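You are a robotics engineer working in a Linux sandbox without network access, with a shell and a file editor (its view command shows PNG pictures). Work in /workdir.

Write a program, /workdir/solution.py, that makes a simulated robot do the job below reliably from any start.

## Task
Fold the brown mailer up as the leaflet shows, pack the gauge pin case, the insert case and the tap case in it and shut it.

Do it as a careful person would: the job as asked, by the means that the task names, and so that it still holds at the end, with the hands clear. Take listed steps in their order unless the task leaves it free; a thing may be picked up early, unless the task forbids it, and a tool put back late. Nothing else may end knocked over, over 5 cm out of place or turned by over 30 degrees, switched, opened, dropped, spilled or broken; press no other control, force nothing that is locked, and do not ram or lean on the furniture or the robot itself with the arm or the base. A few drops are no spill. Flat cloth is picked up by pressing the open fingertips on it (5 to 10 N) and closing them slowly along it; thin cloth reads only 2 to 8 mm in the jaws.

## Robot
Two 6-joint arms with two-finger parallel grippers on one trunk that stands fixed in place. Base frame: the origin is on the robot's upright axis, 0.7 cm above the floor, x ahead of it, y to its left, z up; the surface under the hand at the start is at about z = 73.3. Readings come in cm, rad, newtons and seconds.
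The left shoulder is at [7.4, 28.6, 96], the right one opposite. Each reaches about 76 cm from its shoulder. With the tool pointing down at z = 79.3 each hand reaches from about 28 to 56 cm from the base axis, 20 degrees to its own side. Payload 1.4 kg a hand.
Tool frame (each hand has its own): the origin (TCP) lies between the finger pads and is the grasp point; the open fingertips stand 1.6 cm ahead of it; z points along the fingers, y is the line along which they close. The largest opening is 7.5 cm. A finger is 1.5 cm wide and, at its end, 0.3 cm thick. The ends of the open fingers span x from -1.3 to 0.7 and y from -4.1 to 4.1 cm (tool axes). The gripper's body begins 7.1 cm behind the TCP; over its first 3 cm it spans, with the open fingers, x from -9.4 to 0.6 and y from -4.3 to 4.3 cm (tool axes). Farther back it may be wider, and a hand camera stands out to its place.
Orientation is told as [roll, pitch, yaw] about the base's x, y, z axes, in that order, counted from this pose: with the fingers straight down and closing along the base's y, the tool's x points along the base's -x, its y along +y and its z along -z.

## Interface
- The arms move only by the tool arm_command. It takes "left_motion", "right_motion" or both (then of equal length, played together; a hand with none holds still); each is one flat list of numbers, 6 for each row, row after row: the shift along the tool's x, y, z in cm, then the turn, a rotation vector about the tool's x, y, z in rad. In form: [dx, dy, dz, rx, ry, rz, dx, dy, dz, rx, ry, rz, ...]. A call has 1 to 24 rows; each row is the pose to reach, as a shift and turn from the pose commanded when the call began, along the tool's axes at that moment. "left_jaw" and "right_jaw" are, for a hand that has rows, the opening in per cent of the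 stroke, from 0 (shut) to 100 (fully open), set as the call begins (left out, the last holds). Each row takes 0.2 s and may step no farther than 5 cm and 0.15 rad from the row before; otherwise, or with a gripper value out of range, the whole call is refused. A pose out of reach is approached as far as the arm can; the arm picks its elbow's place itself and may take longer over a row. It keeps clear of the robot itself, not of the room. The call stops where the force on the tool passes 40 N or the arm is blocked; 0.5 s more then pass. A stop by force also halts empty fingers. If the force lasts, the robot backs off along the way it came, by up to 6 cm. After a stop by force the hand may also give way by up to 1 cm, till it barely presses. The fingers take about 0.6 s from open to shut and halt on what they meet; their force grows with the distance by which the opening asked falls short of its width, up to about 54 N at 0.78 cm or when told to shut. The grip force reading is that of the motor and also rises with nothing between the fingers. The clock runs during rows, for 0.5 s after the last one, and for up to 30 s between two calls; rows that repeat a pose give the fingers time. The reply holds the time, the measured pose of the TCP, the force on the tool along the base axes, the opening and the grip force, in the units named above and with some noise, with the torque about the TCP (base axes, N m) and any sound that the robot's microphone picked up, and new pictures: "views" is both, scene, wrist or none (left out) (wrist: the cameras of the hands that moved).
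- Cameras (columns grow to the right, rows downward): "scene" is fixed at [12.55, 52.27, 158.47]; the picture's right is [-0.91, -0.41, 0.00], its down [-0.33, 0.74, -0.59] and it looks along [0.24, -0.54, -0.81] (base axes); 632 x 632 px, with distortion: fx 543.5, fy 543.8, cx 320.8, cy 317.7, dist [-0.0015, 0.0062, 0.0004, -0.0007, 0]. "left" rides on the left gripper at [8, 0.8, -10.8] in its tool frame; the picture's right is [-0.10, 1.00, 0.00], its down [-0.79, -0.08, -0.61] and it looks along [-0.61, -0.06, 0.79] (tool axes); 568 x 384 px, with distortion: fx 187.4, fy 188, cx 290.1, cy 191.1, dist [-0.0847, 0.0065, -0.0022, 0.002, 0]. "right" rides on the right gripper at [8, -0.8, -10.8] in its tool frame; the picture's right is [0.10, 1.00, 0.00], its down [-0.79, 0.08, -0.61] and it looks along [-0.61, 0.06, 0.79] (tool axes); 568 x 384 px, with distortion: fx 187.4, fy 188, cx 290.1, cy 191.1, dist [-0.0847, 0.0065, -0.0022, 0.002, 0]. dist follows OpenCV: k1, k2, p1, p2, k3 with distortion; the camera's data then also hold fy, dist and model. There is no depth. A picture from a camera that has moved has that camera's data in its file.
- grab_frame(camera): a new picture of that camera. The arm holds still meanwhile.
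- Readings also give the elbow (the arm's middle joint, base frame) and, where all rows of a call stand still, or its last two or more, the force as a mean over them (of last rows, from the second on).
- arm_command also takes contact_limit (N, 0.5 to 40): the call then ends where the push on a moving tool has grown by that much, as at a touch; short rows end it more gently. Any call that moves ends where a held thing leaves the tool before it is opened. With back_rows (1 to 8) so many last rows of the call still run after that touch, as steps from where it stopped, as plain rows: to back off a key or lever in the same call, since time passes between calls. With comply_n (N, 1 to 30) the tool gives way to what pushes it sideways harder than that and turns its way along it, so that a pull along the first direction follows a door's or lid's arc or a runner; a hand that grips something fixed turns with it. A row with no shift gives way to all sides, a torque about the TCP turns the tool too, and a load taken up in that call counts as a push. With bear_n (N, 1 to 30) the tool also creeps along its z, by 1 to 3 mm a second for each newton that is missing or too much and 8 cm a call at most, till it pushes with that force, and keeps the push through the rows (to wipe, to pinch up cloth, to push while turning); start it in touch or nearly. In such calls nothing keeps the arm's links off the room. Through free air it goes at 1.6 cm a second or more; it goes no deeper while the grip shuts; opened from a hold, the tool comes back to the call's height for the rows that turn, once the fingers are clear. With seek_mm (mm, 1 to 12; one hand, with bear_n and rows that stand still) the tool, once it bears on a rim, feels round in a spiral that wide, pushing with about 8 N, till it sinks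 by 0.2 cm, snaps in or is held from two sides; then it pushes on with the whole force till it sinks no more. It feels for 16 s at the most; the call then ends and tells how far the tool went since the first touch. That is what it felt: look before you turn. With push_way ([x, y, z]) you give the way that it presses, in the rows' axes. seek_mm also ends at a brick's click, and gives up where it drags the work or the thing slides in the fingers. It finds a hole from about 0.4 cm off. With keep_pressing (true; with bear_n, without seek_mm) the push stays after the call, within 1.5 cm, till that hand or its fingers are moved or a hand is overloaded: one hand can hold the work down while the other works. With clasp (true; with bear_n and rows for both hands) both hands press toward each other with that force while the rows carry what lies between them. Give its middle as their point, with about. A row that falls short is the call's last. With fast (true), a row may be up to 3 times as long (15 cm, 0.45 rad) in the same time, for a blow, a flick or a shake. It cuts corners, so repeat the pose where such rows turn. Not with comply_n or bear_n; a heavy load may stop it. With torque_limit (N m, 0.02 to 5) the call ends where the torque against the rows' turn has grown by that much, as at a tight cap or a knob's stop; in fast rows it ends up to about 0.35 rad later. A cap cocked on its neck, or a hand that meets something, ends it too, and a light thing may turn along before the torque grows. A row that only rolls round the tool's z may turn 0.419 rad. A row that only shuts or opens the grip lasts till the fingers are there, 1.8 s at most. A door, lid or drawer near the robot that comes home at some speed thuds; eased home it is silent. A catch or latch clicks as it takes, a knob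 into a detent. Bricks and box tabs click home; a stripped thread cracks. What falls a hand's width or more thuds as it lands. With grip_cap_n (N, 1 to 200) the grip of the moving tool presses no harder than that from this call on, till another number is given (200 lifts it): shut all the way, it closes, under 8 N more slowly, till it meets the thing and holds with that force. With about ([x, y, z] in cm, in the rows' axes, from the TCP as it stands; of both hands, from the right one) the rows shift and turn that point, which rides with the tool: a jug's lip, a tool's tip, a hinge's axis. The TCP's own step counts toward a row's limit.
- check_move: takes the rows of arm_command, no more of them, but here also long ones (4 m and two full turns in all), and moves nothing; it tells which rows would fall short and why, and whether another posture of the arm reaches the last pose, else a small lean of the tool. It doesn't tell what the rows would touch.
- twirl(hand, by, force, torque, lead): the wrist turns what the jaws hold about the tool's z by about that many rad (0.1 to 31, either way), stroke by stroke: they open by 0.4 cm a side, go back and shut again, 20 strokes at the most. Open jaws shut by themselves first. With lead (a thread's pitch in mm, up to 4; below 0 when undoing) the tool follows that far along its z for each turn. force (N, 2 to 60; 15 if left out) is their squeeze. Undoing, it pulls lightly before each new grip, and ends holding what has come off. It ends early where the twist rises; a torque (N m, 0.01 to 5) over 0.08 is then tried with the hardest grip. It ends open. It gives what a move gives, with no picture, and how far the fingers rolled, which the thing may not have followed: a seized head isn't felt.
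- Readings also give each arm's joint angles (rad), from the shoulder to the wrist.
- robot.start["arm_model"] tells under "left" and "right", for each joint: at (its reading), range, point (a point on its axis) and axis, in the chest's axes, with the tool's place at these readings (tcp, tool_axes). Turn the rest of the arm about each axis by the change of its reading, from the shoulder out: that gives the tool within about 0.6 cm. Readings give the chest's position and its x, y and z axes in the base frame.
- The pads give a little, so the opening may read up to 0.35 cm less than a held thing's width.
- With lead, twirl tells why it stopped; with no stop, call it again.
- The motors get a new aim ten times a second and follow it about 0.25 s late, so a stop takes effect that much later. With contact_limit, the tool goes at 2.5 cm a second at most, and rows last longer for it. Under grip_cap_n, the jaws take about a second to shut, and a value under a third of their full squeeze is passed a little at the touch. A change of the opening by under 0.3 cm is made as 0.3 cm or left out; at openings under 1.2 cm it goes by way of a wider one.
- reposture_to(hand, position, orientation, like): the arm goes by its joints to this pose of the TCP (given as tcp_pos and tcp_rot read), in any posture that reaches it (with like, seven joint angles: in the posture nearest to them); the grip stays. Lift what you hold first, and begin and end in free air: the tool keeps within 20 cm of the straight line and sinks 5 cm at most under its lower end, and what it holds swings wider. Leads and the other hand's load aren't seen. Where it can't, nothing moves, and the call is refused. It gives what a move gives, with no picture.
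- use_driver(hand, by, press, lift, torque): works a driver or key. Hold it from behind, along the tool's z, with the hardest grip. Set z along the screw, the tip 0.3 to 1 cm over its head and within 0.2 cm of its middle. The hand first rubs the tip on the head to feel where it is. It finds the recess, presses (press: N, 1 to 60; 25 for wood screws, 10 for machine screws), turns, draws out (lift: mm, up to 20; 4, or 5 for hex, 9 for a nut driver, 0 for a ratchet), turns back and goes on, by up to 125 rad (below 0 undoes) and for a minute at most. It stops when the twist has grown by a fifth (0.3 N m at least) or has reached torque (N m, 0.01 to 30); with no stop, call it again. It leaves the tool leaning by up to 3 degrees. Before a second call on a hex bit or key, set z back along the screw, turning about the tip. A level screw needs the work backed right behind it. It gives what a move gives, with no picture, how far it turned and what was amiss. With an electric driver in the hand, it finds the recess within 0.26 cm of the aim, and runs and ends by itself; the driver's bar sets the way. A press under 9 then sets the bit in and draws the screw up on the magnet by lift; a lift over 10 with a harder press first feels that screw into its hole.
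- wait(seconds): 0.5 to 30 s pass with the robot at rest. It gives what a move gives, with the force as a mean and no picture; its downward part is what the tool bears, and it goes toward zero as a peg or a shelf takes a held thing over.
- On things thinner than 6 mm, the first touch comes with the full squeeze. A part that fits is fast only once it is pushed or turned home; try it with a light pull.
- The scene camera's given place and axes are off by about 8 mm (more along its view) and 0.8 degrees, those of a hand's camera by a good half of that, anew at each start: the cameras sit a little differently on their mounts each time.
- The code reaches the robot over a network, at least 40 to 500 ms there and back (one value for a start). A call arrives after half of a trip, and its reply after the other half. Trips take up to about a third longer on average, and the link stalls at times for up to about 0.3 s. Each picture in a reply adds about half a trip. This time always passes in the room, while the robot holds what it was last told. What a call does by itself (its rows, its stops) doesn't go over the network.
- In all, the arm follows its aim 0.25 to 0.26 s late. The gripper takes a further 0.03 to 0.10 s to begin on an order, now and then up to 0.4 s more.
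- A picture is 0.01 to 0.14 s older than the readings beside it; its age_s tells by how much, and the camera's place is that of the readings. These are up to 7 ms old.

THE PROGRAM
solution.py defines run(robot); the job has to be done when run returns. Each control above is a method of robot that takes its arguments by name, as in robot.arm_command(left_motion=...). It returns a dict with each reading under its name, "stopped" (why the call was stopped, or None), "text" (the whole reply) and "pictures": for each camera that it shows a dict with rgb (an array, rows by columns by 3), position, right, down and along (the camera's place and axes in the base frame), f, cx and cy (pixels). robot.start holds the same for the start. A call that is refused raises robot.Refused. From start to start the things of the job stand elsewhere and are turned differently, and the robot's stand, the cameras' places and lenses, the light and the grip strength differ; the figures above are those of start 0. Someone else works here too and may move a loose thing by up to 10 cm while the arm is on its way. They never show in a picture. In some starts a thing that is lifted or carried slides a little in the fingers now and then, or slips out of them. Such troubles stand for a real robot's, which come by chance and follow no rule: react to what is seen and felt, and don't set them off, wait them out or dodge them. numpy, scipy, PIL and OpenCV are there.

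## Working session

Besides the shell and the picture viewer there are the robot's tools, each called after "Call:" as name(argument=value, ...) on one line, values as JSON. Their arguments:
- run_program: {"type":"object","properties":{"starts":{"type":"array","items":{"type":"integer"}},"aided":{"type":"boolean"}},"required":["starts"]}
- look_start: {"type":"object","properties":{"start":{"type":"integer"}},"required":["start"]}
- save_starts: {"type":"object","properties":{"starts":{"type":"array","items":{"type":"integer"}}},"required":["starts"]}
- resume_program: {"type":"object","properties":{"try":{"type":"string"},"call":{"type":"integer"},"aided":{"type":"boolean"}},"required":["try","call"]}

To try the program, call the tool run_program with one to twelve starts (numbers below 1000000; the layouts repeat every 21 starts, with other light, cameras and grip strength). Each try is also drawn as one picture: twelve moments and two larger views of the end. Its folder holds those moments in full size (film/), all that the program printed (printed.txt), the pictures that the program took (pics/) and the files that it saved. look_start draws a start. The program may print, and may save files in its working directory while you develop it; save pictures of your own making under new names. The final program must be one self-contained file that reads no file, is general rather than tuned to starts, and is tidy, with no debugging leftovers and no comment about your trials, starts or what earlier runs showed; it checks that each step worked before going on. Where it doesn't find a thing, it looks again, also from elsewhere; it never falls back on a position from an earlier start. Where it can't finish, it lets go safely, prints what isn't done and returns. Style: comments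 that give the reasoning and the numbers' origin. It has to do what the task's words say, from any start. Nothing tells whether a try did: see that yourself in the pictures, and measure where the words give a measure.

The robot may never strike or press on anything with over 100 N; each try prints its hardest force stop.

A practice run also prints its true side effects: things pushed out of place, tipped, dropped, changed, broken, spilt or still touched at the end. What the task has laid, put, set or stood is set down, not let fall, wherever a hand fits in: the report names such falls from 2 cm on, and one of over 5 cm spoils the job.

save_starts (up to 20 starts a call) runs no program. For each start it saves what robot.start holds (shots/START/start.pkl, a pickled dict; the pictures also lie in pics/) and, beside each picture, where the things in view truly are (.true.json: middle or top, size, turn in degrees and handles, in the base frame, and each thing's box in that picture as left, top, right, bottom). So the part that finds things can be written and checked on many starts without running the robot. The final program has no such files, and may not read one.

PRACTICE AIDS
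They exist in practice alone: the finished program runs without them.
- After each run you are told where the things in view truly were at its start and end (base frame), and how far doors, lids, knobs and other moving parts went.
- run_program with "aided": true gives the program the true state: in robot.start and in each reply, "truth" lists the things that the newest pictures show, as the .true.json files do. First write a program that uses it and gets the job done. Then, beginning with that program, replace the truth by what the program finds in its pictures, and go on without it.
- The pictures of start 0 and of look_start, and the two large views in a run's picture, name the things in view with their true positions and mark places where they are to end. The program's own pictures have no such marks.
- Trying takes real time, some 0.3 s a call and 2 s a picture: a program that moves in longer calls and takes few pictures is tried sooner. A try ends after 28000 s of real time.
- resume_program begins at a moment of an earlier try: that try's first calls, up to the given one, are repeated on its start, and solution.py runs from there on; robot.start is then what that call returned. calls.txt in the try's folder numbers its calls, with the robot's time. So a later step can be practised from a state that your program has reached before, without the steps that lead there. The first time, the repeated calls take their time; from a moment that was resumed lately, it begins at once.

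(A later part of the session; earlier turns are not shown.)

```bash
cd /workdir; cat src/e_plan.py | sed -n 150,360p; cat src/y_job.py
```

```text
def watching(cell, side, target, swing):
    """A pose high up, with the arm swung so many degrees inward, whose camera faces the target."""
    out = vec(cosd(swing), -SIDE[side] * sind(swing), 0)
    tip = SHOULDER * [1, SIDE[side], 0] + 32 * out + (cell.bench.z + 23) * UP
    sight = unit((target - tip) * [1, 1, 0])
    return Pose(tip, axes(0.25 * out + 0.25 * sight - UP, -sight - 0.7 * out))


def stand_by(cell, side, keys=(), target=None):
    """Takes an idle hand out of the way of the other hand's keys, to where it can watch."""
    others = np.vstack([cell.beads(OTHER[side]), *swept(OTHER[side], keys)])
    for swing in range(20, -70, -15):
        pose = watching(cell, side, cell.mailer.p if target is None else target, swing)
        spheres = swept(side, [Key(pose, STROKE, None)])[0]
        gaps = [cell.work_gap(spheres, shape) for shape in (cell.mailer, *(key.mailer for key in keys))]
        if min(*gaps, gap_between(spheres, others) - ARM_GAP - 2) > 3 and joints_for(side, pose.p, pose.R)[1] > 0:
            break
    if apart(pose, cell.pose(side))[0] > 2:
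        cell.travel(side, pose)


def approach(cell, way, flap=None):
    """Brings a hand to its first key, and corrects it by what the cameras see from there, where they
    also tell a flap's angle best. Returns the keys for the mailer as it now lies."""
    before, keys = cell.mailer, way.make(cell.mailer)
    cell.travel(way.side, keys[0].pose, None if len(cell.arms[way.side].load) else keys[0].opening)
    look(cell, *[anywhere(flap, before.angles[flap] - 27, before.angles[flap] + 18)] if flap else [])
    if flap:
        keys = way.make(before.bent({flap: cell.mailer.angles[flap]}))
    fresh = way.make(cell.mailer)
    if apart(fresh[0].pose, keys[0].pose)[0] > 1.5:
        raise Trouble("the mailer is not where it was")
    cell.move({way.side: [fresh[0].pose]})
    cell.settle(way.side)
    return fresh


def follow(cell, side, keys, speed=4.0, **options):
    if not cell.move({side: [key.pose for key in keys]}, speed, **options):
        raise Trouble(f"the {side} hand was stopped")


def withdraw(cell, side, far=3.0, opening=None):
    """Takes the load off a hand and draws it back along its fingers."""
    goal = cell.arms[side].goal
    if opening is not None:
        cell.move({side: [shifted(goal, 0)]}, 8)
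        cell.grip(side, opening)
        cell.arms[side].anchor = None
    cell.move({side: [shifted(goal, 0), shifted(goal, -far * goal.R[:, 2])]}, 8)


def let_go(cell, side):
    withdraw(cell, side, 4, 2.6)


# Where the jaws pinch a long wall or its ear: how far along, and how steeply the fingers come in.
Grasp = namedtuple("Grasp", "panel along slant camera")


def grasp_pose(mailer, grasp, back=0.0, press=0.0, balance=0.0):
    """The hand on a wall. It presses the floor onto the bench `balance` in from that wall's crease."""
    s = 1 if "back" in grasp.panel else -1
    fingers = vec(-grasp.camera * cosd(grasp.slant), -s * sind(grasp.slant), 0)
    pose = mailer.pose(vec(grasp.along, s * (HALF_DEPTH + 3.4), 0) - back * fingers, fingers, (grasp.camera, 0, 0),
                       panel=grasp.panel)
    answer = mailer.point((np.clip(grasp.along, -9, 9), s * (HALF_DEPTH - balance), 0))
    return Pose(pose.p, pose.R, -press * UP, np.cross(answer - pose.p, -press * UP))


def pinch(cell, side):
    if cell.grip(side, 0, grip_cap_n=200) < 0.12:   # card reads 0.26
        let_go(cell, side)
        raise Trouble(f"the {side} hand has missed the card")


def riding(pose, panel, before, after):
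    """A pose that keeps its place on a panel while the mailer changes."""
    origin, M = before.frames[panel]
    return after.pose((pose.p - origin) @ M, pose.R[:, 2] @ M, pose.R[:, 0] @ M, panel=panel)


def squared(mailer):
    return mailer.bent({"front wall": 90})


def hold_keys(mailer, grasp):
    """The first keys of a two-handed stroke: the holder comes down on the front wall and sets it upright."""
    return [Key(None, 0, shape, grasp_pose(shape, grasp, back))
            for shape, back in ((mailer, 4), (mailer, 0), (squared(mailer), 0))]


def take_hold(cell, way):
    """The other hand pinches the front wall. Returns the way that is left for the working hand."""
    holder = OTHER[way.side]
    stand_by(cell, way.side, holding(way.make(cell.mailer)))
    keys = approach(cell, Way(holder, lambda mailer: [key._replace(opening=2.6) for key in holding(way.make(mailer))]))
    follow(cell, holder, keys[1:2])
    pinch(cell, holder)
    cell.arms[holder].anchor = keys[2].pose
    follow(cell, holder, keys[2:3])
    cell.settle(holder, within=0.2)
    cell.tracker.assume({"front wall": 90}, 1.5)
    look(cell, shift=1.5)
    return Way(way.side, lambda mailer: working(way.make(mailer)))


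# ------------------------------------------------------------------ moving the mailer

DRAG_PRESS = 8.0        # clearly more than the joints' friction
BENCH_FRICTION = 0.5
DRAG_SPOTS = [vec(x, y, HALF_CARD) for x, y in ((-19, 0), (19, 0), (-12.5, 0), (12.5, 0), (0, 0), (-6, -8), (6, -8),
                                                (-6, 8), (6, 8), (-6, 17), (6, 17), (0, 24))]


def upright(side, tip, push=(0, 0, 0)):
    """The hand pointing down with its camera toward its shoulder; far out it leans to reach."""
    out = (tip - SHOULDER * [1, SIDE[side], 1]) * [1, 1, 0]
    lean = np.clip((norm(out) - 36) * 1.5, 0, 50)
    return Pose(tip, axes(sind(lean) * unit(out) - cosd(lean) * UP, -out), vec(*push))


def drag_keys(side, mailer, places, spot):
    tips = carried_to(mailer, places, mailer.point([spot]))[0][:, 0]
    pushes = DRAG_PRESS * (BENCH_FRICTION * unit(np.gradient(tips, axis=0)) - UP)
    poses = [upright(side, tips[0] + 2 * UP), upright(side, tips[0]), upright(side, tips[0], -DRAG_PRESS * UP)]
    poses += [upright(side, tip, push) for tip, push in zip(tips, pushes)]
    poses += [upright(side, tips[-1], -DRAG_PRESS * UP), upright(side, tips[-1]), upright(side, tips[-1] + 3 * UP)]
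    return [Key(pose, 0, mailer.put(place)) for pose, place in zip(poses, [places[0]] * 3 + [*places] + [places[-1]] * 3)]


def legs_toward(cell, goal):
    """Rows of places that lead toward a goal and keep the mailer on the bench, the longest first."""
    mailer = cell.mailer
    start, end = mailer.point(BLANK_MIDDLE), mailer.put(goal).point(BLANK_MIDDLE)
    swing = wrap(goal[2] - mailer.place[2])
    least = min(standing_room(cell, mailer, mailer.place[None])[0] - 0.3, 0)
    detours = sorted(itertools.product((-8, -4, 0, 4, 8), (-12, -6, 0, 6, 12), [0]), key=norm)
    for limit, detour in [(2.4, detours[0]), *itertools.product((1.3, 0.9, 0.5, 0.0), detours)]:
        shares = np.linspace(0, 1, 6)[:, None]
        yaws = mailer.place[2] + np.clip(swing, -limit, limit) * shares
        places = start + (end + detour - start) * shares - turn(yaws * UP) @ BLANK_MIDDLE
        places[:, 2:] = yaws
        if standing_room(cell, mailer, places).min() >= least and norm((places[-1] - places[0]) * [1, 1, 15]) > 0.5:
            yield places


def plan_drag(cell, goal):
    """The longest drag toward a place that two fingertips can make: its places, and both hands' keys."""
    mailer = cell.mailer
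    spots = [spot for spot in DRAG_SPOTS if mailer.distance(mailer.point(spot)).min() < 0.1]
    for places in legs_toward(cell, goal):
        strokes = {side: [drag_keys(side, mailer, places, spot) for spot in spots] for side in SIDE}
        strokes = [[(keys, swept(side, keys)) for keys in strokes[side] if margin(cell, side, keys, TIP_BEADS) > 1]
                   for side in SIDE]
        pairs = [(norm(left[1].pose.p - right[1].pose.p), left, right)
                 for (left, own), (right, other) in itertools.product(*strokes)
                 if min(map(gap_between, own, other)) > ARM_GAP + 2]
        span, left, right = max(pairs, key=lambda pair: pair[0], default=(0, 0, 0))
        if span > 17:   # wide enough to turn the blank with little force
            return places, {"left": left, "right": right}
    raise Trouble("the blank cannot be dragged from where it lies")


def drag(cell, goal):
    places, strokes = plan_drag(cell, goal)
    if make_room(cell, [], [*map(cell.mailer.put, places)]):
        return
    print('  drag',cell.mailer.place*[1,1,57.3],places[-1]*[1,1,57.3],'goal',goal*[1,1,57.3])
    for side in sorted(SIDE, key=lambda side: -gap_between(swept(side, strokes[side])[0], cell.beads(OTHER[side]))):
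        cell.travel(side, strokes[side][0].pose, 0)
    look(cell)
    if norm((cell.mailer.place - places[0]) * [1, 1, 0]) + 20 * abs(wrap(cell.mailer.place - places[0])[2]) < 1.5:
        cell.move({side: [key.pose for key in keys] for side, keys in strokes.items()}, 7)
        cell.tracker.expect(cell.mailer.put(places[-1]), 2)
        look(cell, shift=4)
        tell(cell,f'dragged {cell.match:.2f}')


def carry_keys(mailer, places, lift, along, slant, camera):
    grasp = Grasp("front wall", along, slant, camera)
    shapes = [mailer, mailer, mailer, *map(mailer.put, places[1:]), *[mailer.put(places[-1])] * 2]
    course = [(4, 0), (0, 0), *[(0, lift)] * len(places), (0, 0), (4, 0)]
    return [Key(shifted(grasp_pose(shape, grasp, back), up * UP), 2.6, shape) for shape, (back, up) in zip(shapes, course)]


def carry(cell, goal):
    """Once the front wall stands, one hand slides the mailer by it. It chatters on the bench, which
    makes cases in it wander, so with those it goes slowly and with its front lifted."""
    lift, speed = (1.5, 2) if cell.inside else (0, 8)
    for places in legs_toward(cell, goal):
        options = ways(partial(carry_keys, places=places, lift=lift), slant=(75, 60, 90), along=(-4, 4), camera=(-1, 1))
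        for _, way in ranked(cell, options, cell.mailer)[:1]:
            if make_room(cell, swept(way.side, way.make(cell.mailer)), [*map(cell.mailer.put, places)]):
                return
            print('  carry',way.side,{k:v for k,v in way.make.keywords.items() if k!='places'},places[-1]*[1,1,57.3],'goal',goal*[1,1,57.3])
            stand_by(cell, OTHER[way.side], way.make(cell.mailer))
            keys = approach(cell, way)
            follow(cell, way.side, keys[1:2])
            pinch(cell, way.side)
            follow(cell, way.side, keys[2:-1], speed); hand(cell,way.side,'carried')
            let_go(cell, way.side)
            cell.tracker.expect(keys[-1].mailer, 2)
            look(cell, shift=3)
            tell(cell,f'carried {cell.match:.2f}')
            return
    raise Trouble("the mailer cannot be carried from where it stands")


# ------------------------------------------------------------------ the job

# A step is worked at till it is seen to be done. Its doubts are those to look into after trouble.
Step = namedtuple("Step", "what done work doubts")
ATTEMPTS = 8


def folded_to(name, least):
    return lambda cell: cell.mailer.angles[name] > least


def job():
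    """The steps in the leaflet's order. The cases go in before the lid's flaps bar the way."""
    def crease(name, least, work, low=-20):
        return Step("fold the " + name, folded_to(name, least), work, [anywhere(name, low, 110)])

    yield Step("find the mailer", lambda cell: cell.surveyed, survey, [])
    for name in CASES:
        yield Step("find the " + name, lambda cell, name=name: name in cell.cases, partial(seek_case, name=name), [])
    yield Step("pry the front wall up", folded_to("front wall", PRIED), pry, [anywhere("front wall", 0, 60)])
    yield crease("front wall", 74, partial(fold_wall, wall="front", options=front_ways()), 0)
    yield Step("fold the back wall", folded_to("back wall", 74), raise_back_wall,
               [anywhere("front wall", 30, 100), anywhere("back wall", 0, 110)])
    for side, wall in itertools.product(SIDE, ("front", "back")):
        yield crease(f"{side} {wall} ear", 68, partial(fold_ear, side=side, wall=wall))
    for side in SIDE:
        yield Step(f"lock the {side} side wall", folded_to(side + " outer wall", 80), partial(fold_side, side=side), [side_states(side)])
    for name in [*SLOTS] * 2:   # a later case may shift an earlier one
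        yield Step("pack the " + name, partial(is_packed, name=name), partial(pack, name=name), [])
    for side in SIDE:
        yield crease(side + " lid wing", 86, partial(fold_wing, side=side))
    yield crease(TUCK, 48, fold_tuck)
    yield Step("shut the lid", folded_to("lid", 85), shut_lid, [LID_STATES])


def seek_case(cell, name):
    """Looks over the bench from one place after another, and last behind the mailer's walls, till a case is seen."""
    for x, y, swing in ((48, 28, 10), (48, 46, -20), (66, 15, 20), (40, 0, 35), (30, 40, -45)):
        for side in sorted(SIDE, key=lambda side: -SIDE[side] * cell.cases.get(name, cell.mailer).p[1]):
            try:
                cell.travel(side, watching(cell, side, vec(x, SIDE[side] * y, 0), swing))
            except Trouble:
                continue
            if find_case(cell, cell.views(side), name):
                tellcase(cell,name)
                return
    if cell.mailer.angles["front wall"] < 70:
        raise Trouble(f"the {name} is nowhere to be seen")
    inspect(cell, name)


def find_cases(cell, views):
    for name in CASES:
        if name not in cell.inside and not find_case(cell, views, name):
            seek_case(cell, name)


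def clear_hands(cell):
    """Lets go of everything, the holding hand last and only once the mailer is back on the bench."""
    for side in sorted(SIDE, key=lambda side: cell.arms[side].anchor is not None):
        arm = cell.arms[side]
        if arm.case and cell.grip(side, 0) > 1.1:
            put_aside(cell, side)
        arm.load, arm.case = np.zeros((0, 4)), None
        if arm.anchor:
            cell.move({side: [arm.anchor]})
        if arm.anchor or cell.clearance(side, cell.joints(side), arm.opening) < 1:
            withdraw(cell, side, 4, max(arm.opening, 2.4))
    cell.tracker.reset(cell.tracker.AT["lift"], 0, 0.002)
    for side in sorted(SIDE, key=lambda side: -SIDE[side] * cell.pose(side).p[1]):
        stand_by(cell, side)


def carry_out(cell, step):
    """True once the step is done. After a try that seems to have failed the hands stand back,
    and everything is looked at afresh."""
    for cell.failures in range(ATTEMPTS):
        try:
            if cell.failures and cell.surveyed:
                clear_hands(cell)
                find_cases(cell, look(cell, *step.doubts, shift=3)); tell(cell,f'recovered {cell.match:.2f}')
            if not step.done(cell):
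                step.work(cell); mark(cell,step.what)
            if step.done(cell) and (cell.match > 0.5 or cell.failures):
                return True
        except Trouble as trouble:
            print(f"{step.what}: {trouble}"); print('TROUBLE',traceback.format_exc().count('\n'),[l.split(' in ')[-1] for l in traceback.format_exc().split('\n') if 'File' in l])
    return False
```

```bash
cd /workdir; cat src/f_walls.py; cat dev/dbg.py; cat dev/harness.py
```

```text
# ------------------------------------------------------------------ the front and back walls

# A crease that is held folded for DWELL seconds keeps about 0.65 of what lay beyond its first
# 15 degrees. So a wall stays upright only after a fold to some 150 degrees.
ELASTIC, KEPT, DWELL = 15.0, 0.65, 15.0
PRIED = 16.0   # from this angle on a finger gets under a wall's edge


def rest_after(angle):
    return KEPT * max(angle - ELASTIC, 0)


def crease_moment(angle, length):
    """What it takes (N cm) to fold a crease on at this angle; felt at the wrist on the front wall."""
    return length * np.interp(angle, (0, ELASTIC, 180), (0, 0.65, 1.8))


def expect_rest(cell, folded):
    cell.tracker.assume({name: max(rest_after(angle), cell.mailer.angles[name])
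                         for name, angle in folded.angles.items() if angle > cell.mailer.angles[name] + 5}, 8)


def pry_keys(mailer, along, camera, lean, top=62):
    """Raises the front wall's free edge. One open finger presses the floor down near the crease,
    the other squeezes against the cut edge, and the hand rolls over the first."""
    outward, beside, inside = vec(0, -1, 0), vec(camera, 0, 0), 0.8

    def key(roll, press, outer, lift=0.0):
        """outer is the part of the press that the outer finger bears."""
        angle = max(roll + np.degrees(np.arcsin(inside * sind(roll) / HEIGHT)), mailer.angles["front wall"])
        opening = inside * cosd(roll) + HEIGHT * cosd(angle - roll)
        half = opening / 2 * (cosd(roll) * outward + sind(roll) * UP)
        tip = vec(along, inside - HALF_DEPTH, lift + HALF_CARD + 0.25 * sind(max(roll, 0)) + 0.55 * sind(lean))
        fingers = cosd(lean) * (sind(roll) * outward - cosd(roll) * UP) - sind(lean) * beside
        return Key(mailer.pose(tip + half, fingers, beside, -press * UP, np.cross(half, UP) * (press - 2 * outer)),
                   opening + 0.9 * (roll < 0), mailer.bent({"front wall": angle}))

    # At -2.4 degrees one fingertip is on the card and the other on the bench. Both slide a little as
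    # the jaws shut, which evens out their load. 22 N then keep the inner one from sliding on.
    return [key(-2.4, 0, 0, 1.5), key(-2.4, 0, 0), key(-2.4, 18, 6), key(0, 22, 0),
            *(key(roll, 22, -2.5) for roll in np.linspace(4, top, 7))]


def pry(cell):
    way = arrange(cell, ways(pry_keys, lean=(12, 0), along=(-5, 5), camera=(-1, 1)), front_ways()); print('  pry',way.side,way.make.keywords)
    side = way.side
    stand_by(cell, OTHER[side], way.make(cell.mailer))
    keys = approach(cell, way)
    follow(cell, side, keys[1:3]); hand(cell,side,'press')
    cell.grip(side, 0, grip_cap_n=16); hand(cell,side,f'squeeze {cell.reply[side+"_grasp_force"]}')
    # The pause after each step lets the jaws take up their slack.
    for reached in range(3, len(keys)):
        follow(cell, side, [keys[reached]], 6); hand(cell,side,'roll')
        if cell.arms[side].opening < HEIGHT - 1.3:   # the edge has slipped out
            break
    else:
        cell.wait(DWELL)
    # Rolled back this far, the outer finger lets the wall spring back without pressing it down.
    cell.move({side: [shifted(keys[max(reached - 3, 3)].pose, 0)]}, 8, {side: STROKE})
    withdraw(cell, side, 3)
    expect_rest(cell, keys[reached].mailer)
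    look(cell, anywhere("front wall", 0, 60), shift=2); tell(cell,f'{cell.match:.2f}')


def twist_keys(mailer, name, grasp, start, yielding=0, top=154):
    """Folds a pinched wall over, pressing down so that the bench takes the crease's moment."""
    keys = []
    for angle in np.linspace(start, top, 7):
        shape = mailer.bent({grasp.panel: -yielding * max(angle - 90, 0) / (top - 90), name: angle})
        keys.append(Key(grasp_pose(shape, grasp, 0, 8, crease_moment(angle, 19) / 6), 0.3, shape))
    shape = mailer.bent({name: 88})
    return keys + [Key(grasp_pose(shape, grasp, back), 2.6, shape) for back in (0, 4)]


def fold_keys(mailer, name, grasp, opening, yielding=0, least=30):
    """The hand clears the bench from `least` degrees on. A wall that is lower is scooped up by its edge."""
    angle, edge = mailer.angles[name], PANELS[name].outward * (HALF_DEPTH + HEIGHT)
    shape = mailer.bent({name: max(angle, least)})
    lower = (mailer.point(edge, name) - shape.point(edge, name)) * (angle > PRIED - 5)
    keys = [Key(shifted(grasp_pose(shape, grasp, back), lower * (back > 0)), opening, shape) for back in (2 * opening, 2, 0)]
    return keys + twist_keys(mailer, name, grasp, shape.angles[name], yielding)


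def front_ways():
    grasps = [Grasp("front wall", along, slant, camera) for slant in (75, 60, 90, 45) for along in (-5, 5) for camera in (-1, 1)]
    return ways(partial(fold_keys, name="front wall", opening=2.0), grasp=grasps)


def twist(cell, side, wall, keys):
    follow(cell, side, keys[:-2], 6)
    cell.wait(DWELL); hand(cell,side,'top'); snap(cell,'top',OTHER[side])
    cell.move({side: [shifted(key.pose, 0) for key in (keys[-4], keys[-2])]}, 7)
    let_go(cell, side)
    cell.tracker.expect(keys[-1].mailer, 2)
    expect_rest(cell, keys[-3].mailer)
    cell.tracker.assume({f"{end} {wall} ear": -18 for end in SIDE}, 8)   # the side walls have bent them back
    if wall == "back":
        cell.tracker.assume({"lid": 0, side + " lid wing": -11}, 6)
    look(cell, anywhere(wall + " wall", 10, 105), shift=2); tell(cell,f'{cell.match:.2f}')


def fold_wall(cell, wall, options):
    way = arrange(cell, options); print('  fold',way.side,way.make.keywords)
    stand_by(cell, OTHER[way.side], way.make(cell.mailer))
    keys = approach(cell, way)
    follow(cell, way.side, keys[1:3]); hand(cell,way.side,'in')
    pinch(cell, way.side)
    twist(cell, way.side, wall, keys[3:])


FRONT_CREASE = vec(0, -HALF_DEPTH, 0)
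SAG = 42.0   # by up to so much the front crease opens under the weight of the rest of the blank


def tipped(mailer, tilt, lift=0.0, **angles):
    return mailer.bent({name + " wall": angle for name, angle in angles.items()}).tilted((tilt, 0, 0), FRONT_CREASE, lift)


def ear_grasp(side):
    """The lid leaves nothing but an ear to take the back wall by. It may yield at the end of the fold."""
    return Grasp(side + " back ear", -12.5 * SIDE[side], 42, -SIDE[side])


def back_keys(mailer, side, shift, yielding, tilt, held):
    """The holder lifts the mailer by its front wall, which gives the other hand room to pinch the ear.
    Once it is up it may shift it toward the lid, to where the flat blank would not have had room."""
    grasp, rest = ear_grasp(side), mailer.angles["back wall"]
    there = Mailer(mailer.point(shift * vec(0.6 * SIDE[side], 0.8, 0)), mailer.R, mailer.angles)
    raised, shown = (tipped(shape, tilt - rest, 5, front=mailer.angles["front wall"] - SAG) for shape in (mailer, there))
    down = tipped(there, 45 - rest, front=min(85 - rest, mailer.angles["front wall"]))
    keys = [Key(None, 0, raised, grasp_pose(raised, held))]
    keys += [Key(grasp_pose(shape, grasp, back), opening, shape, grasp_pose(shape, held))
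             for shape, back, opening in ((shown, 8, 3.5), (shown, 0, 3.5), (down, 0, 0.3))]
    for share in (0.3, 0.6, 0.85):
        shape = tipped(there, (45 - rest) * (1 - share), back=rest + (60 - rest) * share)
        keys.append(Key(grasp_pose(shape, grasp, 0, 1.5, 2 * HALF_DEPTH), 0.3, shape))
    return hold_keys(mailer, held) + keys + twist_keys(there, "back wall", grasp, 60, yielding)


def back_ways():
    options = []
    for (side, s), (shift, grasps) in itertools.product(SIDE.items(), (
            (0, ((3, 60, -1), (3, 60, 1), (3, 80, -1), (3, 80, 1))), (7, ((3, 80, -1), (5.5, 110, -1))))):
        held = [Grasp("front wall", along * s, slant, camera * s) for along, slant, camera in grasps]
        options += sided_ways(partial(back_keys, shift=shift), side, yielding=(30, 45), tilt=(25, 35), held=held)
    return options


def hold_up(cell, holder, keys):
    """Lifts the mailer by its front wall, and sees how far the rest of it sags."""
    key = keys[-1]
    follow(cell, holder, keys)
    cell.settle(holder, within=0.3); hand(cell,holder,'tipped')
    cell.tracker.expect(key.mailer, 0.5)
    cell.tracker.assume({"front wall": key.mailer.angles["front wall"]})
    shapes = [tipped(key.mailer, more, front=key.mailer.angles["front wall"] + more) for more in range(-30, 31, 3)]
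    hanging = cell.tracker.likeliest(cell.views(), shapes, ~CARRIED["front wall"]); tell(cell,f"hanging {hanging.angles['front wall']:.0f}")
    cell.tracker.expect(hanging, 0.5)
    cell.tracker.assume({name: hanging.angles[name] for name in ("front wall", "back wall", "lid")}, 4)


def raise_back_wall(cell):
    if cell.mailer.angles["front wall"] < 72:   # a failed try has bent it open
        fold_wall(cell, "front", front_ways())
    if cell.mailer.angles["back wall"] > 50:   # then its ears are within reach as it stands
        return fold_wall(cell, "back", [way for side in SIDE for way in ways(
            partial(fold_keys, name="back wall", grasp=ear_grasp(side), opening=3.5), [side], yielding=(30, 45))])
    way = arrange(cell, back_ways()); print('  back',way.side,way.make.keywords)
    side, holder = way.side, OTHER[way.side]
    keys = take_hold(cell, way).make(cell.mailer)
    hold_up(cell, holder, holding(way.make(cell.mailer))[3:5])
    look(cell, shift=1.5); tell(cell,f'tipped {cell.match:.2f}')
    reach = approach(cell, Way(side, lambda mailer: [
        Key(riding(key.pose, side + " back ear", key.mailer, mailer), key.opening, mailer) for key in keys[:2]]))
    tell(cell,f'near {cell.match:.2f}')
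    follow(cell, side, reach[1:]); hand(cell,side,'in')
    pinch(cell, side)
    cell.move({side: [keys[2].pose], holder: [keys[2].hold]})
    cell.tracker.expect(keys[2].mailer, 1)
    cell.tracker.assume({"front wall": keys[3].mailer.angles["front wall"]})
    let_go(cell, holder)
    stand_by(cell, holder, keys); snap(cell,'alone',holder,side)
    twist(cell, side, "back", keys[3:])
# exec'd: gives c restored from a dry or real run's mark: D=folder, K=mark
exec(open('env.py').read())
from common import load
_o=os.getcwd(); os.chdir('/workdir/tmp'); exec(open('/workdir/dev/harness.py').read()); os.chdir(_o); del print
def state(D,K=None):
    if not D.startswith('d'): r=D.split('_'); D=glob.glob(f'../runs/{int(r[0]):03d}_start'+(r[1] if r[1:] else '*'))[0]
    else: D='../tmp/'+D
    class R: start=load(3)[0]
    c=Cell(R); M=pickle.load(open(D+'/marks.pkl','rb')); restore(c,M[K or max(M)]); return c
def why(c,side,keys,first=FINGER_BEADS):
    q,room=joints_for(side,*stacked(keys))
    print(' room',room, 'ease',ease(c,side,*stacked(keys)))
    for sp,k,qq in zip(swept(side,keys),keys,q):
        s=sp[first:]; D=np.c_[k.mailer.distance(s[:,:3]),s[:,2]-c.bench.z]-s[:,3:]; i,j=np.unravel_index(D.argmin(),D.shape)
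        print('  ',np.degrees(qq).round(),round(D.min(),1),i+first,(NAMES+['bench'])[j],'chest',chest_gap(sp).round(1),'leaf',gap_between(sp,c.obstacles['leaflet']).round(1),'other',gap_between(sp,c.beads(OTHER[side])).round(1))

import pickle,builtins,base64,traceback,zlib,time
np.set_printoptions(precision=2,suppress=True,linewidth=200)
OUT=open('out.txt','w')
def print(*a,**k): builtins.print(*a,file=OUT,flush=True,**k)
def short(n): return ''.join(w[0] for w in n.split()).upper() if n!='lid' else 'LID'
class Spy:
    def __init__(s,r): s.r=r; s.start=r.start; s.Refused=r.Refused; s.log=[dict(r.start)]; s.n=globals().get('CALL',0); s.cell=None; s.marks={}; s.T={}; s.eat(r.start)
    def eat(s,d):
        for t in d.get('truth') or []: s.T[t['name'].replace('brown mailer ','')]=dict(t,n=s.n)
    def __getattr__(s,name):
        def f(**k):
            d=getattr(s.r,name)(**k); s.n+=1; s.eat(d); e=dict(d); e['n']=s.n; e['k']=k; e['told']={h:tuple(a.told[:2]) for h,a in s.cell.arms.items()}
            if name=='grab_frame': e={**{a:b for a,b in s.cell.reply.items() if a!='pictures'},**e}; e['x']=s.cell.tracker.x.copy(); e['P']=s.cell.tracker.P.astype(float)
            e['pictures']={n:{**p,'rgb':cv2.imencode('.jpg',p['rgb'][...,::-1],[1,96,cv2.IMWRITE_JPEG_SAMPLING_FACTOR,cv2.IMWRITE_JPEG_SAMPLING_FACTOR_444])[1]} for n,p in (d.get('pictures') or {}).items()}
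            s.log.append(e)
            odd=[l for l in d['text'].split('\n') if l and not l.startswith(('left_','right_','left j','right j','time','chest','stop','gripper_'))]
            if name=='arm_command' and (odd or d['stopped']): print('  !!',s.n,d['stopped'],*[o[:200] for o in odd])
            return d
        return f
import sys,types
sys.modules['solmod']=types.ModuleType('solmod'); Case.__module__='solmod'; sys.modules['solmod'].Case=Case
def mark(c,name):
    r,rep=c.robot,c.reply; r.marks[r.n]=zlib.compress(pickle.dumps(dict(arms={h:{k:(tuple(v) if isinstance(v,Pose) else v) for k,v in a.__dict__.items()} for h,a in c.arms.items()},
        tr={k:v for k,v in c.tracker.__dict__.items() if k not in('mailer','bench')},bench=c.bench.__dict__,cell={k:v for k,v in c.__dict__.items() if k not in('robot','reply','arms','tracker','bench')})))
    print('== MARK',r.n,name,'t',rep['time_s'],'cpu',round(time.process_time()))
def restore(c,blob):
    S=pickle.loads(zlib.decompress(blob))
    for h,a in S['arms'].items(): c.arms[h].__dict__.update({k:(Pose(*v) if isinstance(v,tuple) else v) for k,v in a.items()})
    c.tracker.__dict__.update(S['tr']); c.bench.__dict__.update(S['bench']); c.__dict__.update(S['cell']); c.tracker.refresh()
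def tell(c,tag=''):
    T=c.robot.T; m=T.get('brown mailer',{}); M=c.mailer
    print('  >>',c.robot.n,tag,M.p.round(1),round(np.degrees(M.place[2])),'|',*m.get('centre',[]),m.get('yaw'),m.get('tilt'),' '.join(f"{short(n)}={M.angles[n]:.0f}/{T.get(n,{}).get('now',np.nan):.0f}"+('?' if T.get(n,{}).get('n',-9)<c.robot.n-3 else '') for n in CREASES if abs(T.get(n,{}).get('now',0))>=3 or abs(M.angles[n])>=3))
def hand(c,h,tag=''):
    M=c.mailer; p=c.pose(h); g=c.arms[h].goal
    print('   ',c.robot.n,h[0],tag,'at',((p.p-M.p)@M.R).round(1),'err',((p.p-g.p)@M.R).round(1),np.degrees(turn_of(p.R@g.R.T)@M.R).round(0),'F',(c.arms[h].force@M.R).round(0),'T',(np.array(c.reply[h+'_torque'])@M.R*100).round(0),'w',c.arms[h].opening)
def tellcase(c,n):
    t=c.robot.T.get(n,{}); k=c.cases[n]; M=c.mailer; m=c.robot.T.get('brown mailer',{})
    loc=lambda p,o,y:((np.array(p)-o)@turn(np.radians(y)*UP)).round(1)
    print('  cs',c.robot.n,n[:5],f'{getattr(c,"cmatch",0):.2f}',k.p[:2].round(1),round(np.degrees(k.yaw))%180,'|',t.get('centre'),t.get('yaw',0)%180,t.get('tilt'),*([loc(k.p,M.p,np.degrees(M.place[2])),loc(t['centre'],m['centre'],m['yaw'])] if t and m and in_box(M,k.p) else []))
def snap(c,tag='',*cams):
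    if globals().get('SNAP'): c.views(*(cams or ['scene'])); tell(c,tag)
def run(robot):
    global CELL
    spy=Spy(robot); CELL=c=spy.cell=Cell(spy)
    if 'STATE' in globals(): restore(c,base64.b64decode(STATE)); c.take(robot.start)
    try: main(c); mark(c,'end')
    except Exception: print(*[l for l in traceback.format_exc().split("\n") if l.strip()[:1] not in "~^"][-7:],sep="\n")
    finally: pickle.dump(spy.log,open('log.pkl','wb')); pickle.dump(spy.marks,open('marks.pkl','wb'))
_fit=Tracker.fit
def _spyfit(t,views,*a,**k):
    r=_fit(t,views,*a,**k)
    for v in views:
        if hasattr(v,'entry'): e=visible_edges(t.mailer,v); v.entry['edges']=(e.uv.astype(np.float32),e.silhouette)
    return r
Tracker.fit=_spyfit
_views=Cell.views
def _spyviews(c,*a):
    V=_views(c,*a)
    for v,e in zip(V,c.robot.log[-len(V):]): v.entry=e
    return V
Cell.views=_spyviews

def tellin(c,tag=''):
    T=c.robot.T; m=T.get('brown mailer')
    if not m: return print('  in',c.robot.n,tag,*[f'{n[:3]} {k.p[:2].round(1)} {(np.degrees(k.yaw)+45)%180-45:.0f}' for n,k in c.inside.items()])
    print('  in',c.robot.n,tag,*[f"{n[:3]} {((np.array(T[n]['centre'])-m['centre'])@turn(np.radians(m['yaw'])*UP))[:2].round(1)} {(T[n]['yaw']-m['yaw']+45)%180-45:.0f}"+'?'*(T[n]['n']<c.robot.n-3)+(f" ({c.inside[n].p[:2].round(1)} {(np.degrees(c.inside[n].yaw)+45)%180-45:.0f})" if n in c.inside else '') for n in CASES if n in T])
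```

```bash
cd /workdir; cat src/g_sides.py; grep -n "class Cell" -A75 src/c_motion.py; grep -n "def views" -A22 src/c_motion.py
```

```text
# ------------------------------------------------------------------ the ears and side walls

def holds(side):
    """Where the other hand may hold the front wall, well away from the working one."""
    s = SIDE[side]
    return [Grasp("front wall", 5.0 * s, slant, camera * s) for slant, camera in ((60, 1), (45, 1), (110, -1))]


def hem_keys(mailer, flap, hand, top):
    """Folds a flap far over with little load on the rest of the mailer. With the jaws open, one
    finger sweeps it past the upright and moves in over it; the jaws then shut on flap and parent,
    till the flap stands at `top` degrees. hand(angle) gives the point of the crease that the
    finger circles and, in the floor's axes, the hand's axes."""
    parent, outward = PANELS[flap][:2]
    opening, inward, start = 5.3, 3.0, mailer.angles[flap]
    gap = inward * np.tan(np.radians(180 - top)) + 2 * HALF_CARD

    def key(out, over, angle, jaws=opening, back=0.0):
        """out and over place the leading finger's pad, at the corner that is 0.35 ahead of its tip."""
        at, R = hand(angle)
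        R = mailer.R @ R
        leading = R[:, 1] * np.sign(R[:, 1] @ mailer.frames[parent][1][:, 2])
        tip = mailer.point(at + (out + 0.35) * outward + over * UP, parent) - jaws / 2 * leading - back * R[:, 2]
        return Key(Pose(tip, R), jaws, mailer.bent({flap: max(angle, start)}))

    behind = 5 * sind(min(start, -10)) - 1.4
    keys = [key(4.2, behind, -30, back=3), key(4.2, behind, -30)]
    keys += [key(4.15 * cosd(angle), 4.15 * sind(angle) - 0.4, angle) for angle in (0, 30, 60, 90)]
    keys += [key(-2, 3.5, 120), key(-inward, 3, 130), key(-inward, gap - HALF_CARD, top, gap), key(-inward, 3, 130)]
    return keys + [key(1.5, 3, 90), key(3, 3, 90, back=4)]


def hem(cell, way, flap):
    side = way.side
    keys = approach(cell, way, flap)
    follow(cell, side, keys[1:-4])
    cell.settle(side, within=0.25); hand(cell,side,'over')
    follow(cell, side, keys[-4:-3], 1, jaws={side: keys[-4].opening}, grip_cap_n=15)
    cell.wait(DWELL); hand(cell,side,'squeezed'); snap(cell,'squeezed',side)
    follow(cell, side, keys[-3:], 6, jaws={side: keys[-1].opening})
    expect_rest(cell, keys[-4].mailer)


def with_hold(keys, mailer, held):
    return hold_keys(mailer, held) + [key._replace(hold=grasp_pose(squared(key.mailer), held)) for key in keys]


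def ear_keys(mailer, side, wall, camera, roll, held):
    """The sweep goes by the ear's lower corner. Pushed higher up, the ear would tip its wall over
    and jam on the side wall."""
    s, up, shape = SIDE[side], PANELS[wall + " wall"].outward, squared(mailer)
    # The fingers' heels have to clear the side wall and the bench, and the wrist the lid's wing.
    course = {"front": ((1.7, 1.25, 1.5, 3.1), (54, 53, 52, 44)), "back": ((2.2, 1.55, 1.5, 2.8), (56, 55, 52, 39))}[wall]
    dip = 3 * max(cosd(shape.angles[wall + " wall"]), 0)   # the sweep starts 3 behind a wall that may lean

    def hand(angle):
        height, slant = (np.interp(angle, (-30, 0, 50, 110), values) for values in course)
        height += np.interp(angle, (-30, 0), (dip, 0))
        return (vec(-9.5 * s, 0, 0) + (HALF_DEPTH + height) * up,
                axes((s * cosd(slant), 0, -sind(slant)), (0, -roll, camera)))

    return with_hold(hem_keys(shape, f"{side} {wall} ear", hand, 148), mailer, held)


def ear_ways(side, wall):
    return sided_ways(partial(ear_keys, wall=wall), side, camera=(1, -1), roll=(0, 0.15), held=holds(side))


def side_fold(side, outer, top, inner):
    return {side + " outer wall": outer, side + " wall top": top, side + " inner wall": inner}


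LOCKED = (89.6, 86, 93)   # the tabs bottom out before the wall's top is quite level


def side_states(side):
    """A side wall is either locked or has sprung back."""
    sprung = [side_fold(side, outer, 0.6 * roll, roll) for outer in range(0, 61, 6) for roll in (0, 20, 45, 65)]
    return sprung + [side_fold(side, *LOCKED)]


def side_keys(mailer, side, lean, held):
    """The holder rolls the mailer so that a finger gets under the inner wall. That finger lifts the
    outer wall against the ears, rolls the inner wall over them and pushes it down. The tabs then
    ride on the floor; the jaws clamp both walls and roll inward, which shears the inner one home."""
    s = SIDE[side]

    def key(shape, tip, steep, opening=0.0, press=0.0, torque=0.0, finger=1):
        """The tip is that of the leading finger (1) or of the trailing one (-1)."""
        fingers = cosd(lean) * vec(s * cosd(steep), 0, -sind(steep)) + vec(0, sind(lean), 0)
        middle = tip - finger * opening / 2 * vec(s * sind(steep), 0, cosd(steep))
        return Key(mailer.pose(middle, fingers, (0, -1, 0), -press * UP, (0, s * torque, 0)), opening, shape)

    def pushing(fold, wall, along, *hand, **more):
        shape = mailer.bent(fold)
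        return key(shape, (shape.point((-along * s, -1, -0.4), side + wall) - mailer.p) @ mailer.R, *hand, **more)

    if mailer.angles[side + " inner wall"] < 25:
        flat = mailer.angles[side + " outer wall"] < 12
        rolled = mailer.tilted((0, 9 * s * flat, 0), (HALF_WIDTH * s, 0, 0))
        keys = [key(rolled, vec(-24.5 * s, -1, 1.8), 38), key(rolled, vec(-19 * s, -1, 1.3), 38)]
        keys += [pushing(side_fold(side, outer, outer / 6, outer / 6), " inner wall", 19.3, max(38, 0.9 * outer))
                 for outer in (18, 36, 54, 72, 90)]
        keys += [pushing(side_fold(side, 90, roll, roll), " inner wall", 19.3, 90, 4.5, press)
                 for roll, press in ((32, 1), (45, 4), (57, 4))]
    else:
        # A wall that has sprung open again is pushed up by the trailing finger.
        start = mailer.angles[side + " outer wall"]
        keys = [pushing({side + " outer wall": outer}, " outer wall", 14.3, 45, 5.5, finger=-1)
                for outer in np.linspace(max(start - 20, 15), 90, 4)]
        keys[0] = keys[0]._replace(mailer=mailer)
        keys += [pushing(side_fold(side, 90, 60, 65), " outer wall", 13.8, 70, 5.5, 2, finger=-1)]
    done = mailer.bent(side_fold(side, *LOCKED))
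    keys += [key(done, vec(-10.05 * s, -1, z), 90, opening, press, finger=-1)
             for z, opening, press in ((3.2, 4.5, 3), (2.8, 3.0, 2), (3.3, 1.6, 0))]
    # Three layers are 0.9 thick; asked for 0.75, the jaws press with some 30 N.
    keys += [key(done, vec(-9.85 * s, -1, 3.3), steep, 0.75, press, torque, finger=-1)
             for steep, press, torque in ((90, 0, 0), (103, 9, 110))]
    keys += [key(done, vec(-10.95 * s, -1, z), 90, 3.0, finger=-1) for z in (3.3, 8.5)]
    return with_hold(keys, mailer, held)


def side_ways(side):
    return sided_ways(side_keys, side, lean=(25, 35), held=holds(side))


def draw_up_keys(mailer, side, slant, camera, held):
    """A back wall that leans back lifts its ears, which then jam the side wall's top. The open jaws
    go astride the lid's wing and draw it forward till the ears stand on the floor."""
    s, wing = SIDE[side], side + " lid wing"
    R = mailer.R @ axes((s * cosd(slant), 0, -sind(slant)), (0, 0, camera))
    standing = mailer.bent({"back wall": 89})
    drawn = mailer.bent({"back wall": 93, "lid": mailer.angles["lid"] + 7, wing: mailer.angles[wing] + 7})

    def key(shape, ahead=0.0, back=0.0):
        return Key(Pose(shape.point((-11.8 * s, 17, ahead), wing) - back * R[:, 2], R), 6.0, shape)

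    return with_hold([key(mailer, 0, 5), key(mailer), key(drawn, 2.8), key(standing), key(standing, 0, 5)], mailer, held)


def draw_up_ways(side):
    return sided_ways(draw_up_keys, side, slant=(45, 60), camera=(1, -1), held=holds(side))


def draw_up_back_wall(cell):
    way = arrange(cell, draw_up_ways("left") + draw_up_ways("right")); print('  draw up',way.make.keywords)
    keys = approach(cell, take_hold(cell, way), way.side + " lid wing")
    follow(cell, way.side, keys[1:3])
    cell.wait(2); hand(cell,way.side,'drawn'); snap(cell,'drawn')
    follow(cell, way.side, keys[3:], 3)
    let_go(cell, OTHER[way.side])
    cell.tracker.assume({"back wall": 88, "lid": cell.mailer.angles["lid"] + 3}, 4)
    look(cell, shift=1.5); tell(cell,f'{cell.match:.2f}')


def later_strokes():
    return [options for side in SIDE for options in (ear_ways(side, "front"), ear_ways(side, "back"), side_ways(side))]


def fold_ear(cell, side, wall):
    way = arrange(cell, ear_ways(side, wall), *later_strokes()); print('  ear',side,way.make.keywords)
    hem(cell, take_hold(cell, way), f"{side} {wall} ear")
    let_go(cell, OTHER[side])
    cell.tracker.assume({name: min(cell.mailer.angles[name], 87) for name in ("front wall", "back wall")}, 4)
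    look(cell, anywhere(f"{side} {wall} ear", -32, 120), shift=1.5); tell(cell,f'{cell.match:.2f}')


def work_jaws(cell, side, keys, speed=3.0):
    """Follows keys with their openings. The robot stops when card slips in the jaws; here it is meant to."""
    for opening, run in itertools.groupby(keys, lambda key: round(key.opening, 2)):
        path = [key.pose for key in run]
        for attempt in range(4):
            if cell.move({side: path + path[-1:] * 2}, speed, {side: opening}, grip_cap_n=200):
                break
            if "left the tool" not in cell.reply["text"]:
                raise Trouble(f"the {side} hand was stopped")
            path = path[np.argmin([apart(pose, cell.pose(side))[0] for pose in path]):]
        hand(cell,side); snap(cell,f'grip {cell.reply[side+"_grasp_force"]}',side)


def fold_side(cell, side):
    if cell.mailer.angles[OTHER[side] + " outer wall"] < 80:
        arrange(cell, side_ways(side))
        draw_up_back_wall(cell)
    way = arrange(cell, side_ways(side)); print('  side',side,way.make.keywords)
    holder, clicks = OTHER[side], cell.clicks
    keys = approach(cell, take_hold(cell, way))
    level = cell.arms[holder].goal
    cell.move({holder: [riding(level, "floor", cell.mailer, keys[0].mailer)]})
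    cell.settle(holder, within=0.2)
    follow(cell, side, keys[1:2])
    cell.move({side: [keys[2].pose], holder: [level]}, 4)
    cell.tracker.assume(side_fold(side, *LOCKED), 1)
    work_jaws(cell, side, keys[3:-5])
    loose, clamped, rolled = keys[-5:-2]
    for effort in (1.0, 1.3, 1.6):
        harder = rolled._replace(pose=between(clamped.pose, rolled.pose, effort))
        with suppress(Trouble):   # where the robot stops, it has pressed as hard as it may
            work_jaws(cell, side, [loose, *[clamped] * 5, *[harder] * 4])
        # The jaws open as the load comes off: rolling back in their grip would draw the tabs out.
        work_jaws(cell, side, [keys[-2]._replace(opening=2.4)], 8)
        if cell.clicks > clicks:
            break
    work_jaws(cell, side, keys[-1:])
    let_go(cell, holder)
    cell.tracker.assume({"front wall": 89.5, "back wall": 88.5}, 1)
    look(cell, *[side_states(side)] * (cell.clicks == clicks), shift=1.5); tell(cell,f'{cell.match:.2f}')
89:class Cell:
90-    """The robot together with what is known of its surroundings."""
91-
92-    def __init__(self, robot):
93-        self.robot = robot
94-        self.arms = {side: Arm(side, robot.start) for side in SIDE}
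95-        self.tracker = Tracker(robot.start, {side: arm.reading for side, arm in self.arms.items()})
96-        self.bench = self.tracker.bench
97-        self.obstacles = {"leaflet": np.zeros((0, 4))}
98-        self.cases, self.inside = {}, {}
99-        self.free = np.ones(PLAN.shape[:2], bool)   # where on the bench things may lie
100-        self.match = 0.0                            # how much of the mailer's outline the last look found
101-        self.surveyed = False
102-        self.clicks = 0
103-        self.failures = 0                           # of the step in hand
104-        self.take(robot.start)
105-
106-    @property
107-    def mailer(self):
108-        return self.tracker.mailer
109-
110-    def take(self, reply):
111-        self.reply = reply
112-        self.clicks += "click" in reply["text"]
113-        for side, arm in self.arms.items():
114-            arm.read(reply)
115-
116-    def joints(self, side):
117-        return self.arms[side].q + self.tracker.offset(side)
118-
119-    def pose(self, side):
120-        """Where the hand truly is, as far as is known."""
121-        return Pose(*chain(side, self.joints(side))[:2])
122-
123-    def beads(self, side):
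124-        return arm_beads(side, self.joints(side), self.arms[side].opening)
125-
126-    def views(self, *cameras):
127-        for side, arm in self.arms.items():
128-            self.tracker.moved_to(side, arm.q)
129-        spheres = np.vstack([self.beads(side) for side in SIDE])
130-        return [self.tracker.view(name, self.robot.grab_frame(camera=name)["pictures"][name], spheres)
131-                for name in cameras or ("left", "right", "scene")]
132-
133-    def move(self, paths, speed=5.0, jaws=None, **options):
134-        """Takes hands along straight lines through their lists of poses, in step, at so many
135-        cm/s (a radian counts as 14 cm). jaws gives openings in cm. False if the robot stopped."""
136-        jaws = jaws or {}
137-        legs = max(len(path) for path in paths.values())
138-        aims = {side: [self.arms[side].told] for side in paths}
139-        for leg in range(legs):
140-            ends = {side: (self.arms[side].goal, path[min(leg, len(path) - 1)]) for side, path in paths.items()}
141-            length = max(max(apart(a, b)[0] + 0.3 * norm(a.push - b.push), 14 * apart(a, b)[1])
142-                         for a, b in ends.values())
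143-            count = int(length / (0.2 * speed)) + 1
144-            for share in np.arange(1, count + 1) / count:
145-                steps = {side: (aims[side][-1], self.arms[side].aim_for(between(a, b, share), self.tracker.offset(side)))
146-                         for side, (a, b) in ends.items()}
147-                # A row may step 5 cm and 0.15 rad at most.
148-                parts = int(max(max(apart(a, b)[0] / 4.5, apart(a, b)[1] / 0.135) for a, b in steps.values())) + 1
149-                for side, (a, b) in steps.items():
150-                    aims[side] += [between(a, b, k / parts) for k in range(1, parts + 1)]
151-        aims = {side: rows[1:] for side, rows in aims.items()}
152-        while any(aims.values()):
153-            # Rotation vectors get ambiguous near half a turn, so a call turns by 2 rad at most.
154-            count = min([24] + [k for side, rows in aims.items() for k, row in enumerate(rows[:24])
155-                                if apart(self.arms[side].told, row)[1] > 2])
156-            if not self.send({side: rows[:count] for side, rows in aims.items()}, jaws, options):
157-                return False
158-            aims, jaws = {side: rows[count:] for side, rows in aims.items()}, {}
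159-        return True
160-
161-    def send(self, aims, jaws, options):
162-        call = {side + "_jaw": float(np.clip(100 * opening / STROKE, 0, 100)) for side, opening in jaws.items()}
163-        for side, rows in aims.items():
164-            p, R = self.arms[side].told[:2]
126:    def views(self, *cameras):
127-        for side, arm in self.arms.items():
128-            self.tracker.moved_to(side, arm.q)
129-        spheres = np.vstack([self.beads(side) for side in SIDE])
130-        return [self.tracker.view(name, self.robot.grab_frame(camera=name)["pictures"][name], spheres)
131-                for name in cameras or ("left", "right", "scene")]
132-
133-    def move(self, paths, speed=5.0, jaws=None, **options):
134-        """Takes hands along straight lines through their lists of poses, in step, at so many
135-        cm/s (a radian counts as 14 cm). jaws gives openings in cm. False if the robot stopped."""
136-        jaws = jaws or {}
137-        legs = max(len(path) for path in paths.values())
138-        aims = {side: [self.arms[side].told] for side in paths}
139-        for leg in range(legs):
140-            ends = {side: (self.arms[side].goal, path[min(leg, len(path) - 1)]) for side, path in paths.items()}
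141-            length = max(max(apart(a, b)[0] + 0.3 * norm(a.push - b.push), 14 * apart(a, b)[1])
142-                         for a, b in ends.values())
143-            count = int(length / (0.2 * speed)) + 1
144-            for share in np.arange(1, count + 1) / count:
145-                steps = {side: (aims[side][-1], self.arms[side].aim_for(between(a, b, share), self.tracker.offset(side)))
146-                         for side, (a, b) in ends.items()}
147-                # A row may step 5 cm and 0.15 rad at most.
148-                parts = int(max(max(apart(a, b)[0] / 4.5, apart(a, b)[1] / 0.135) for a, b in steps.values())) + 1
```

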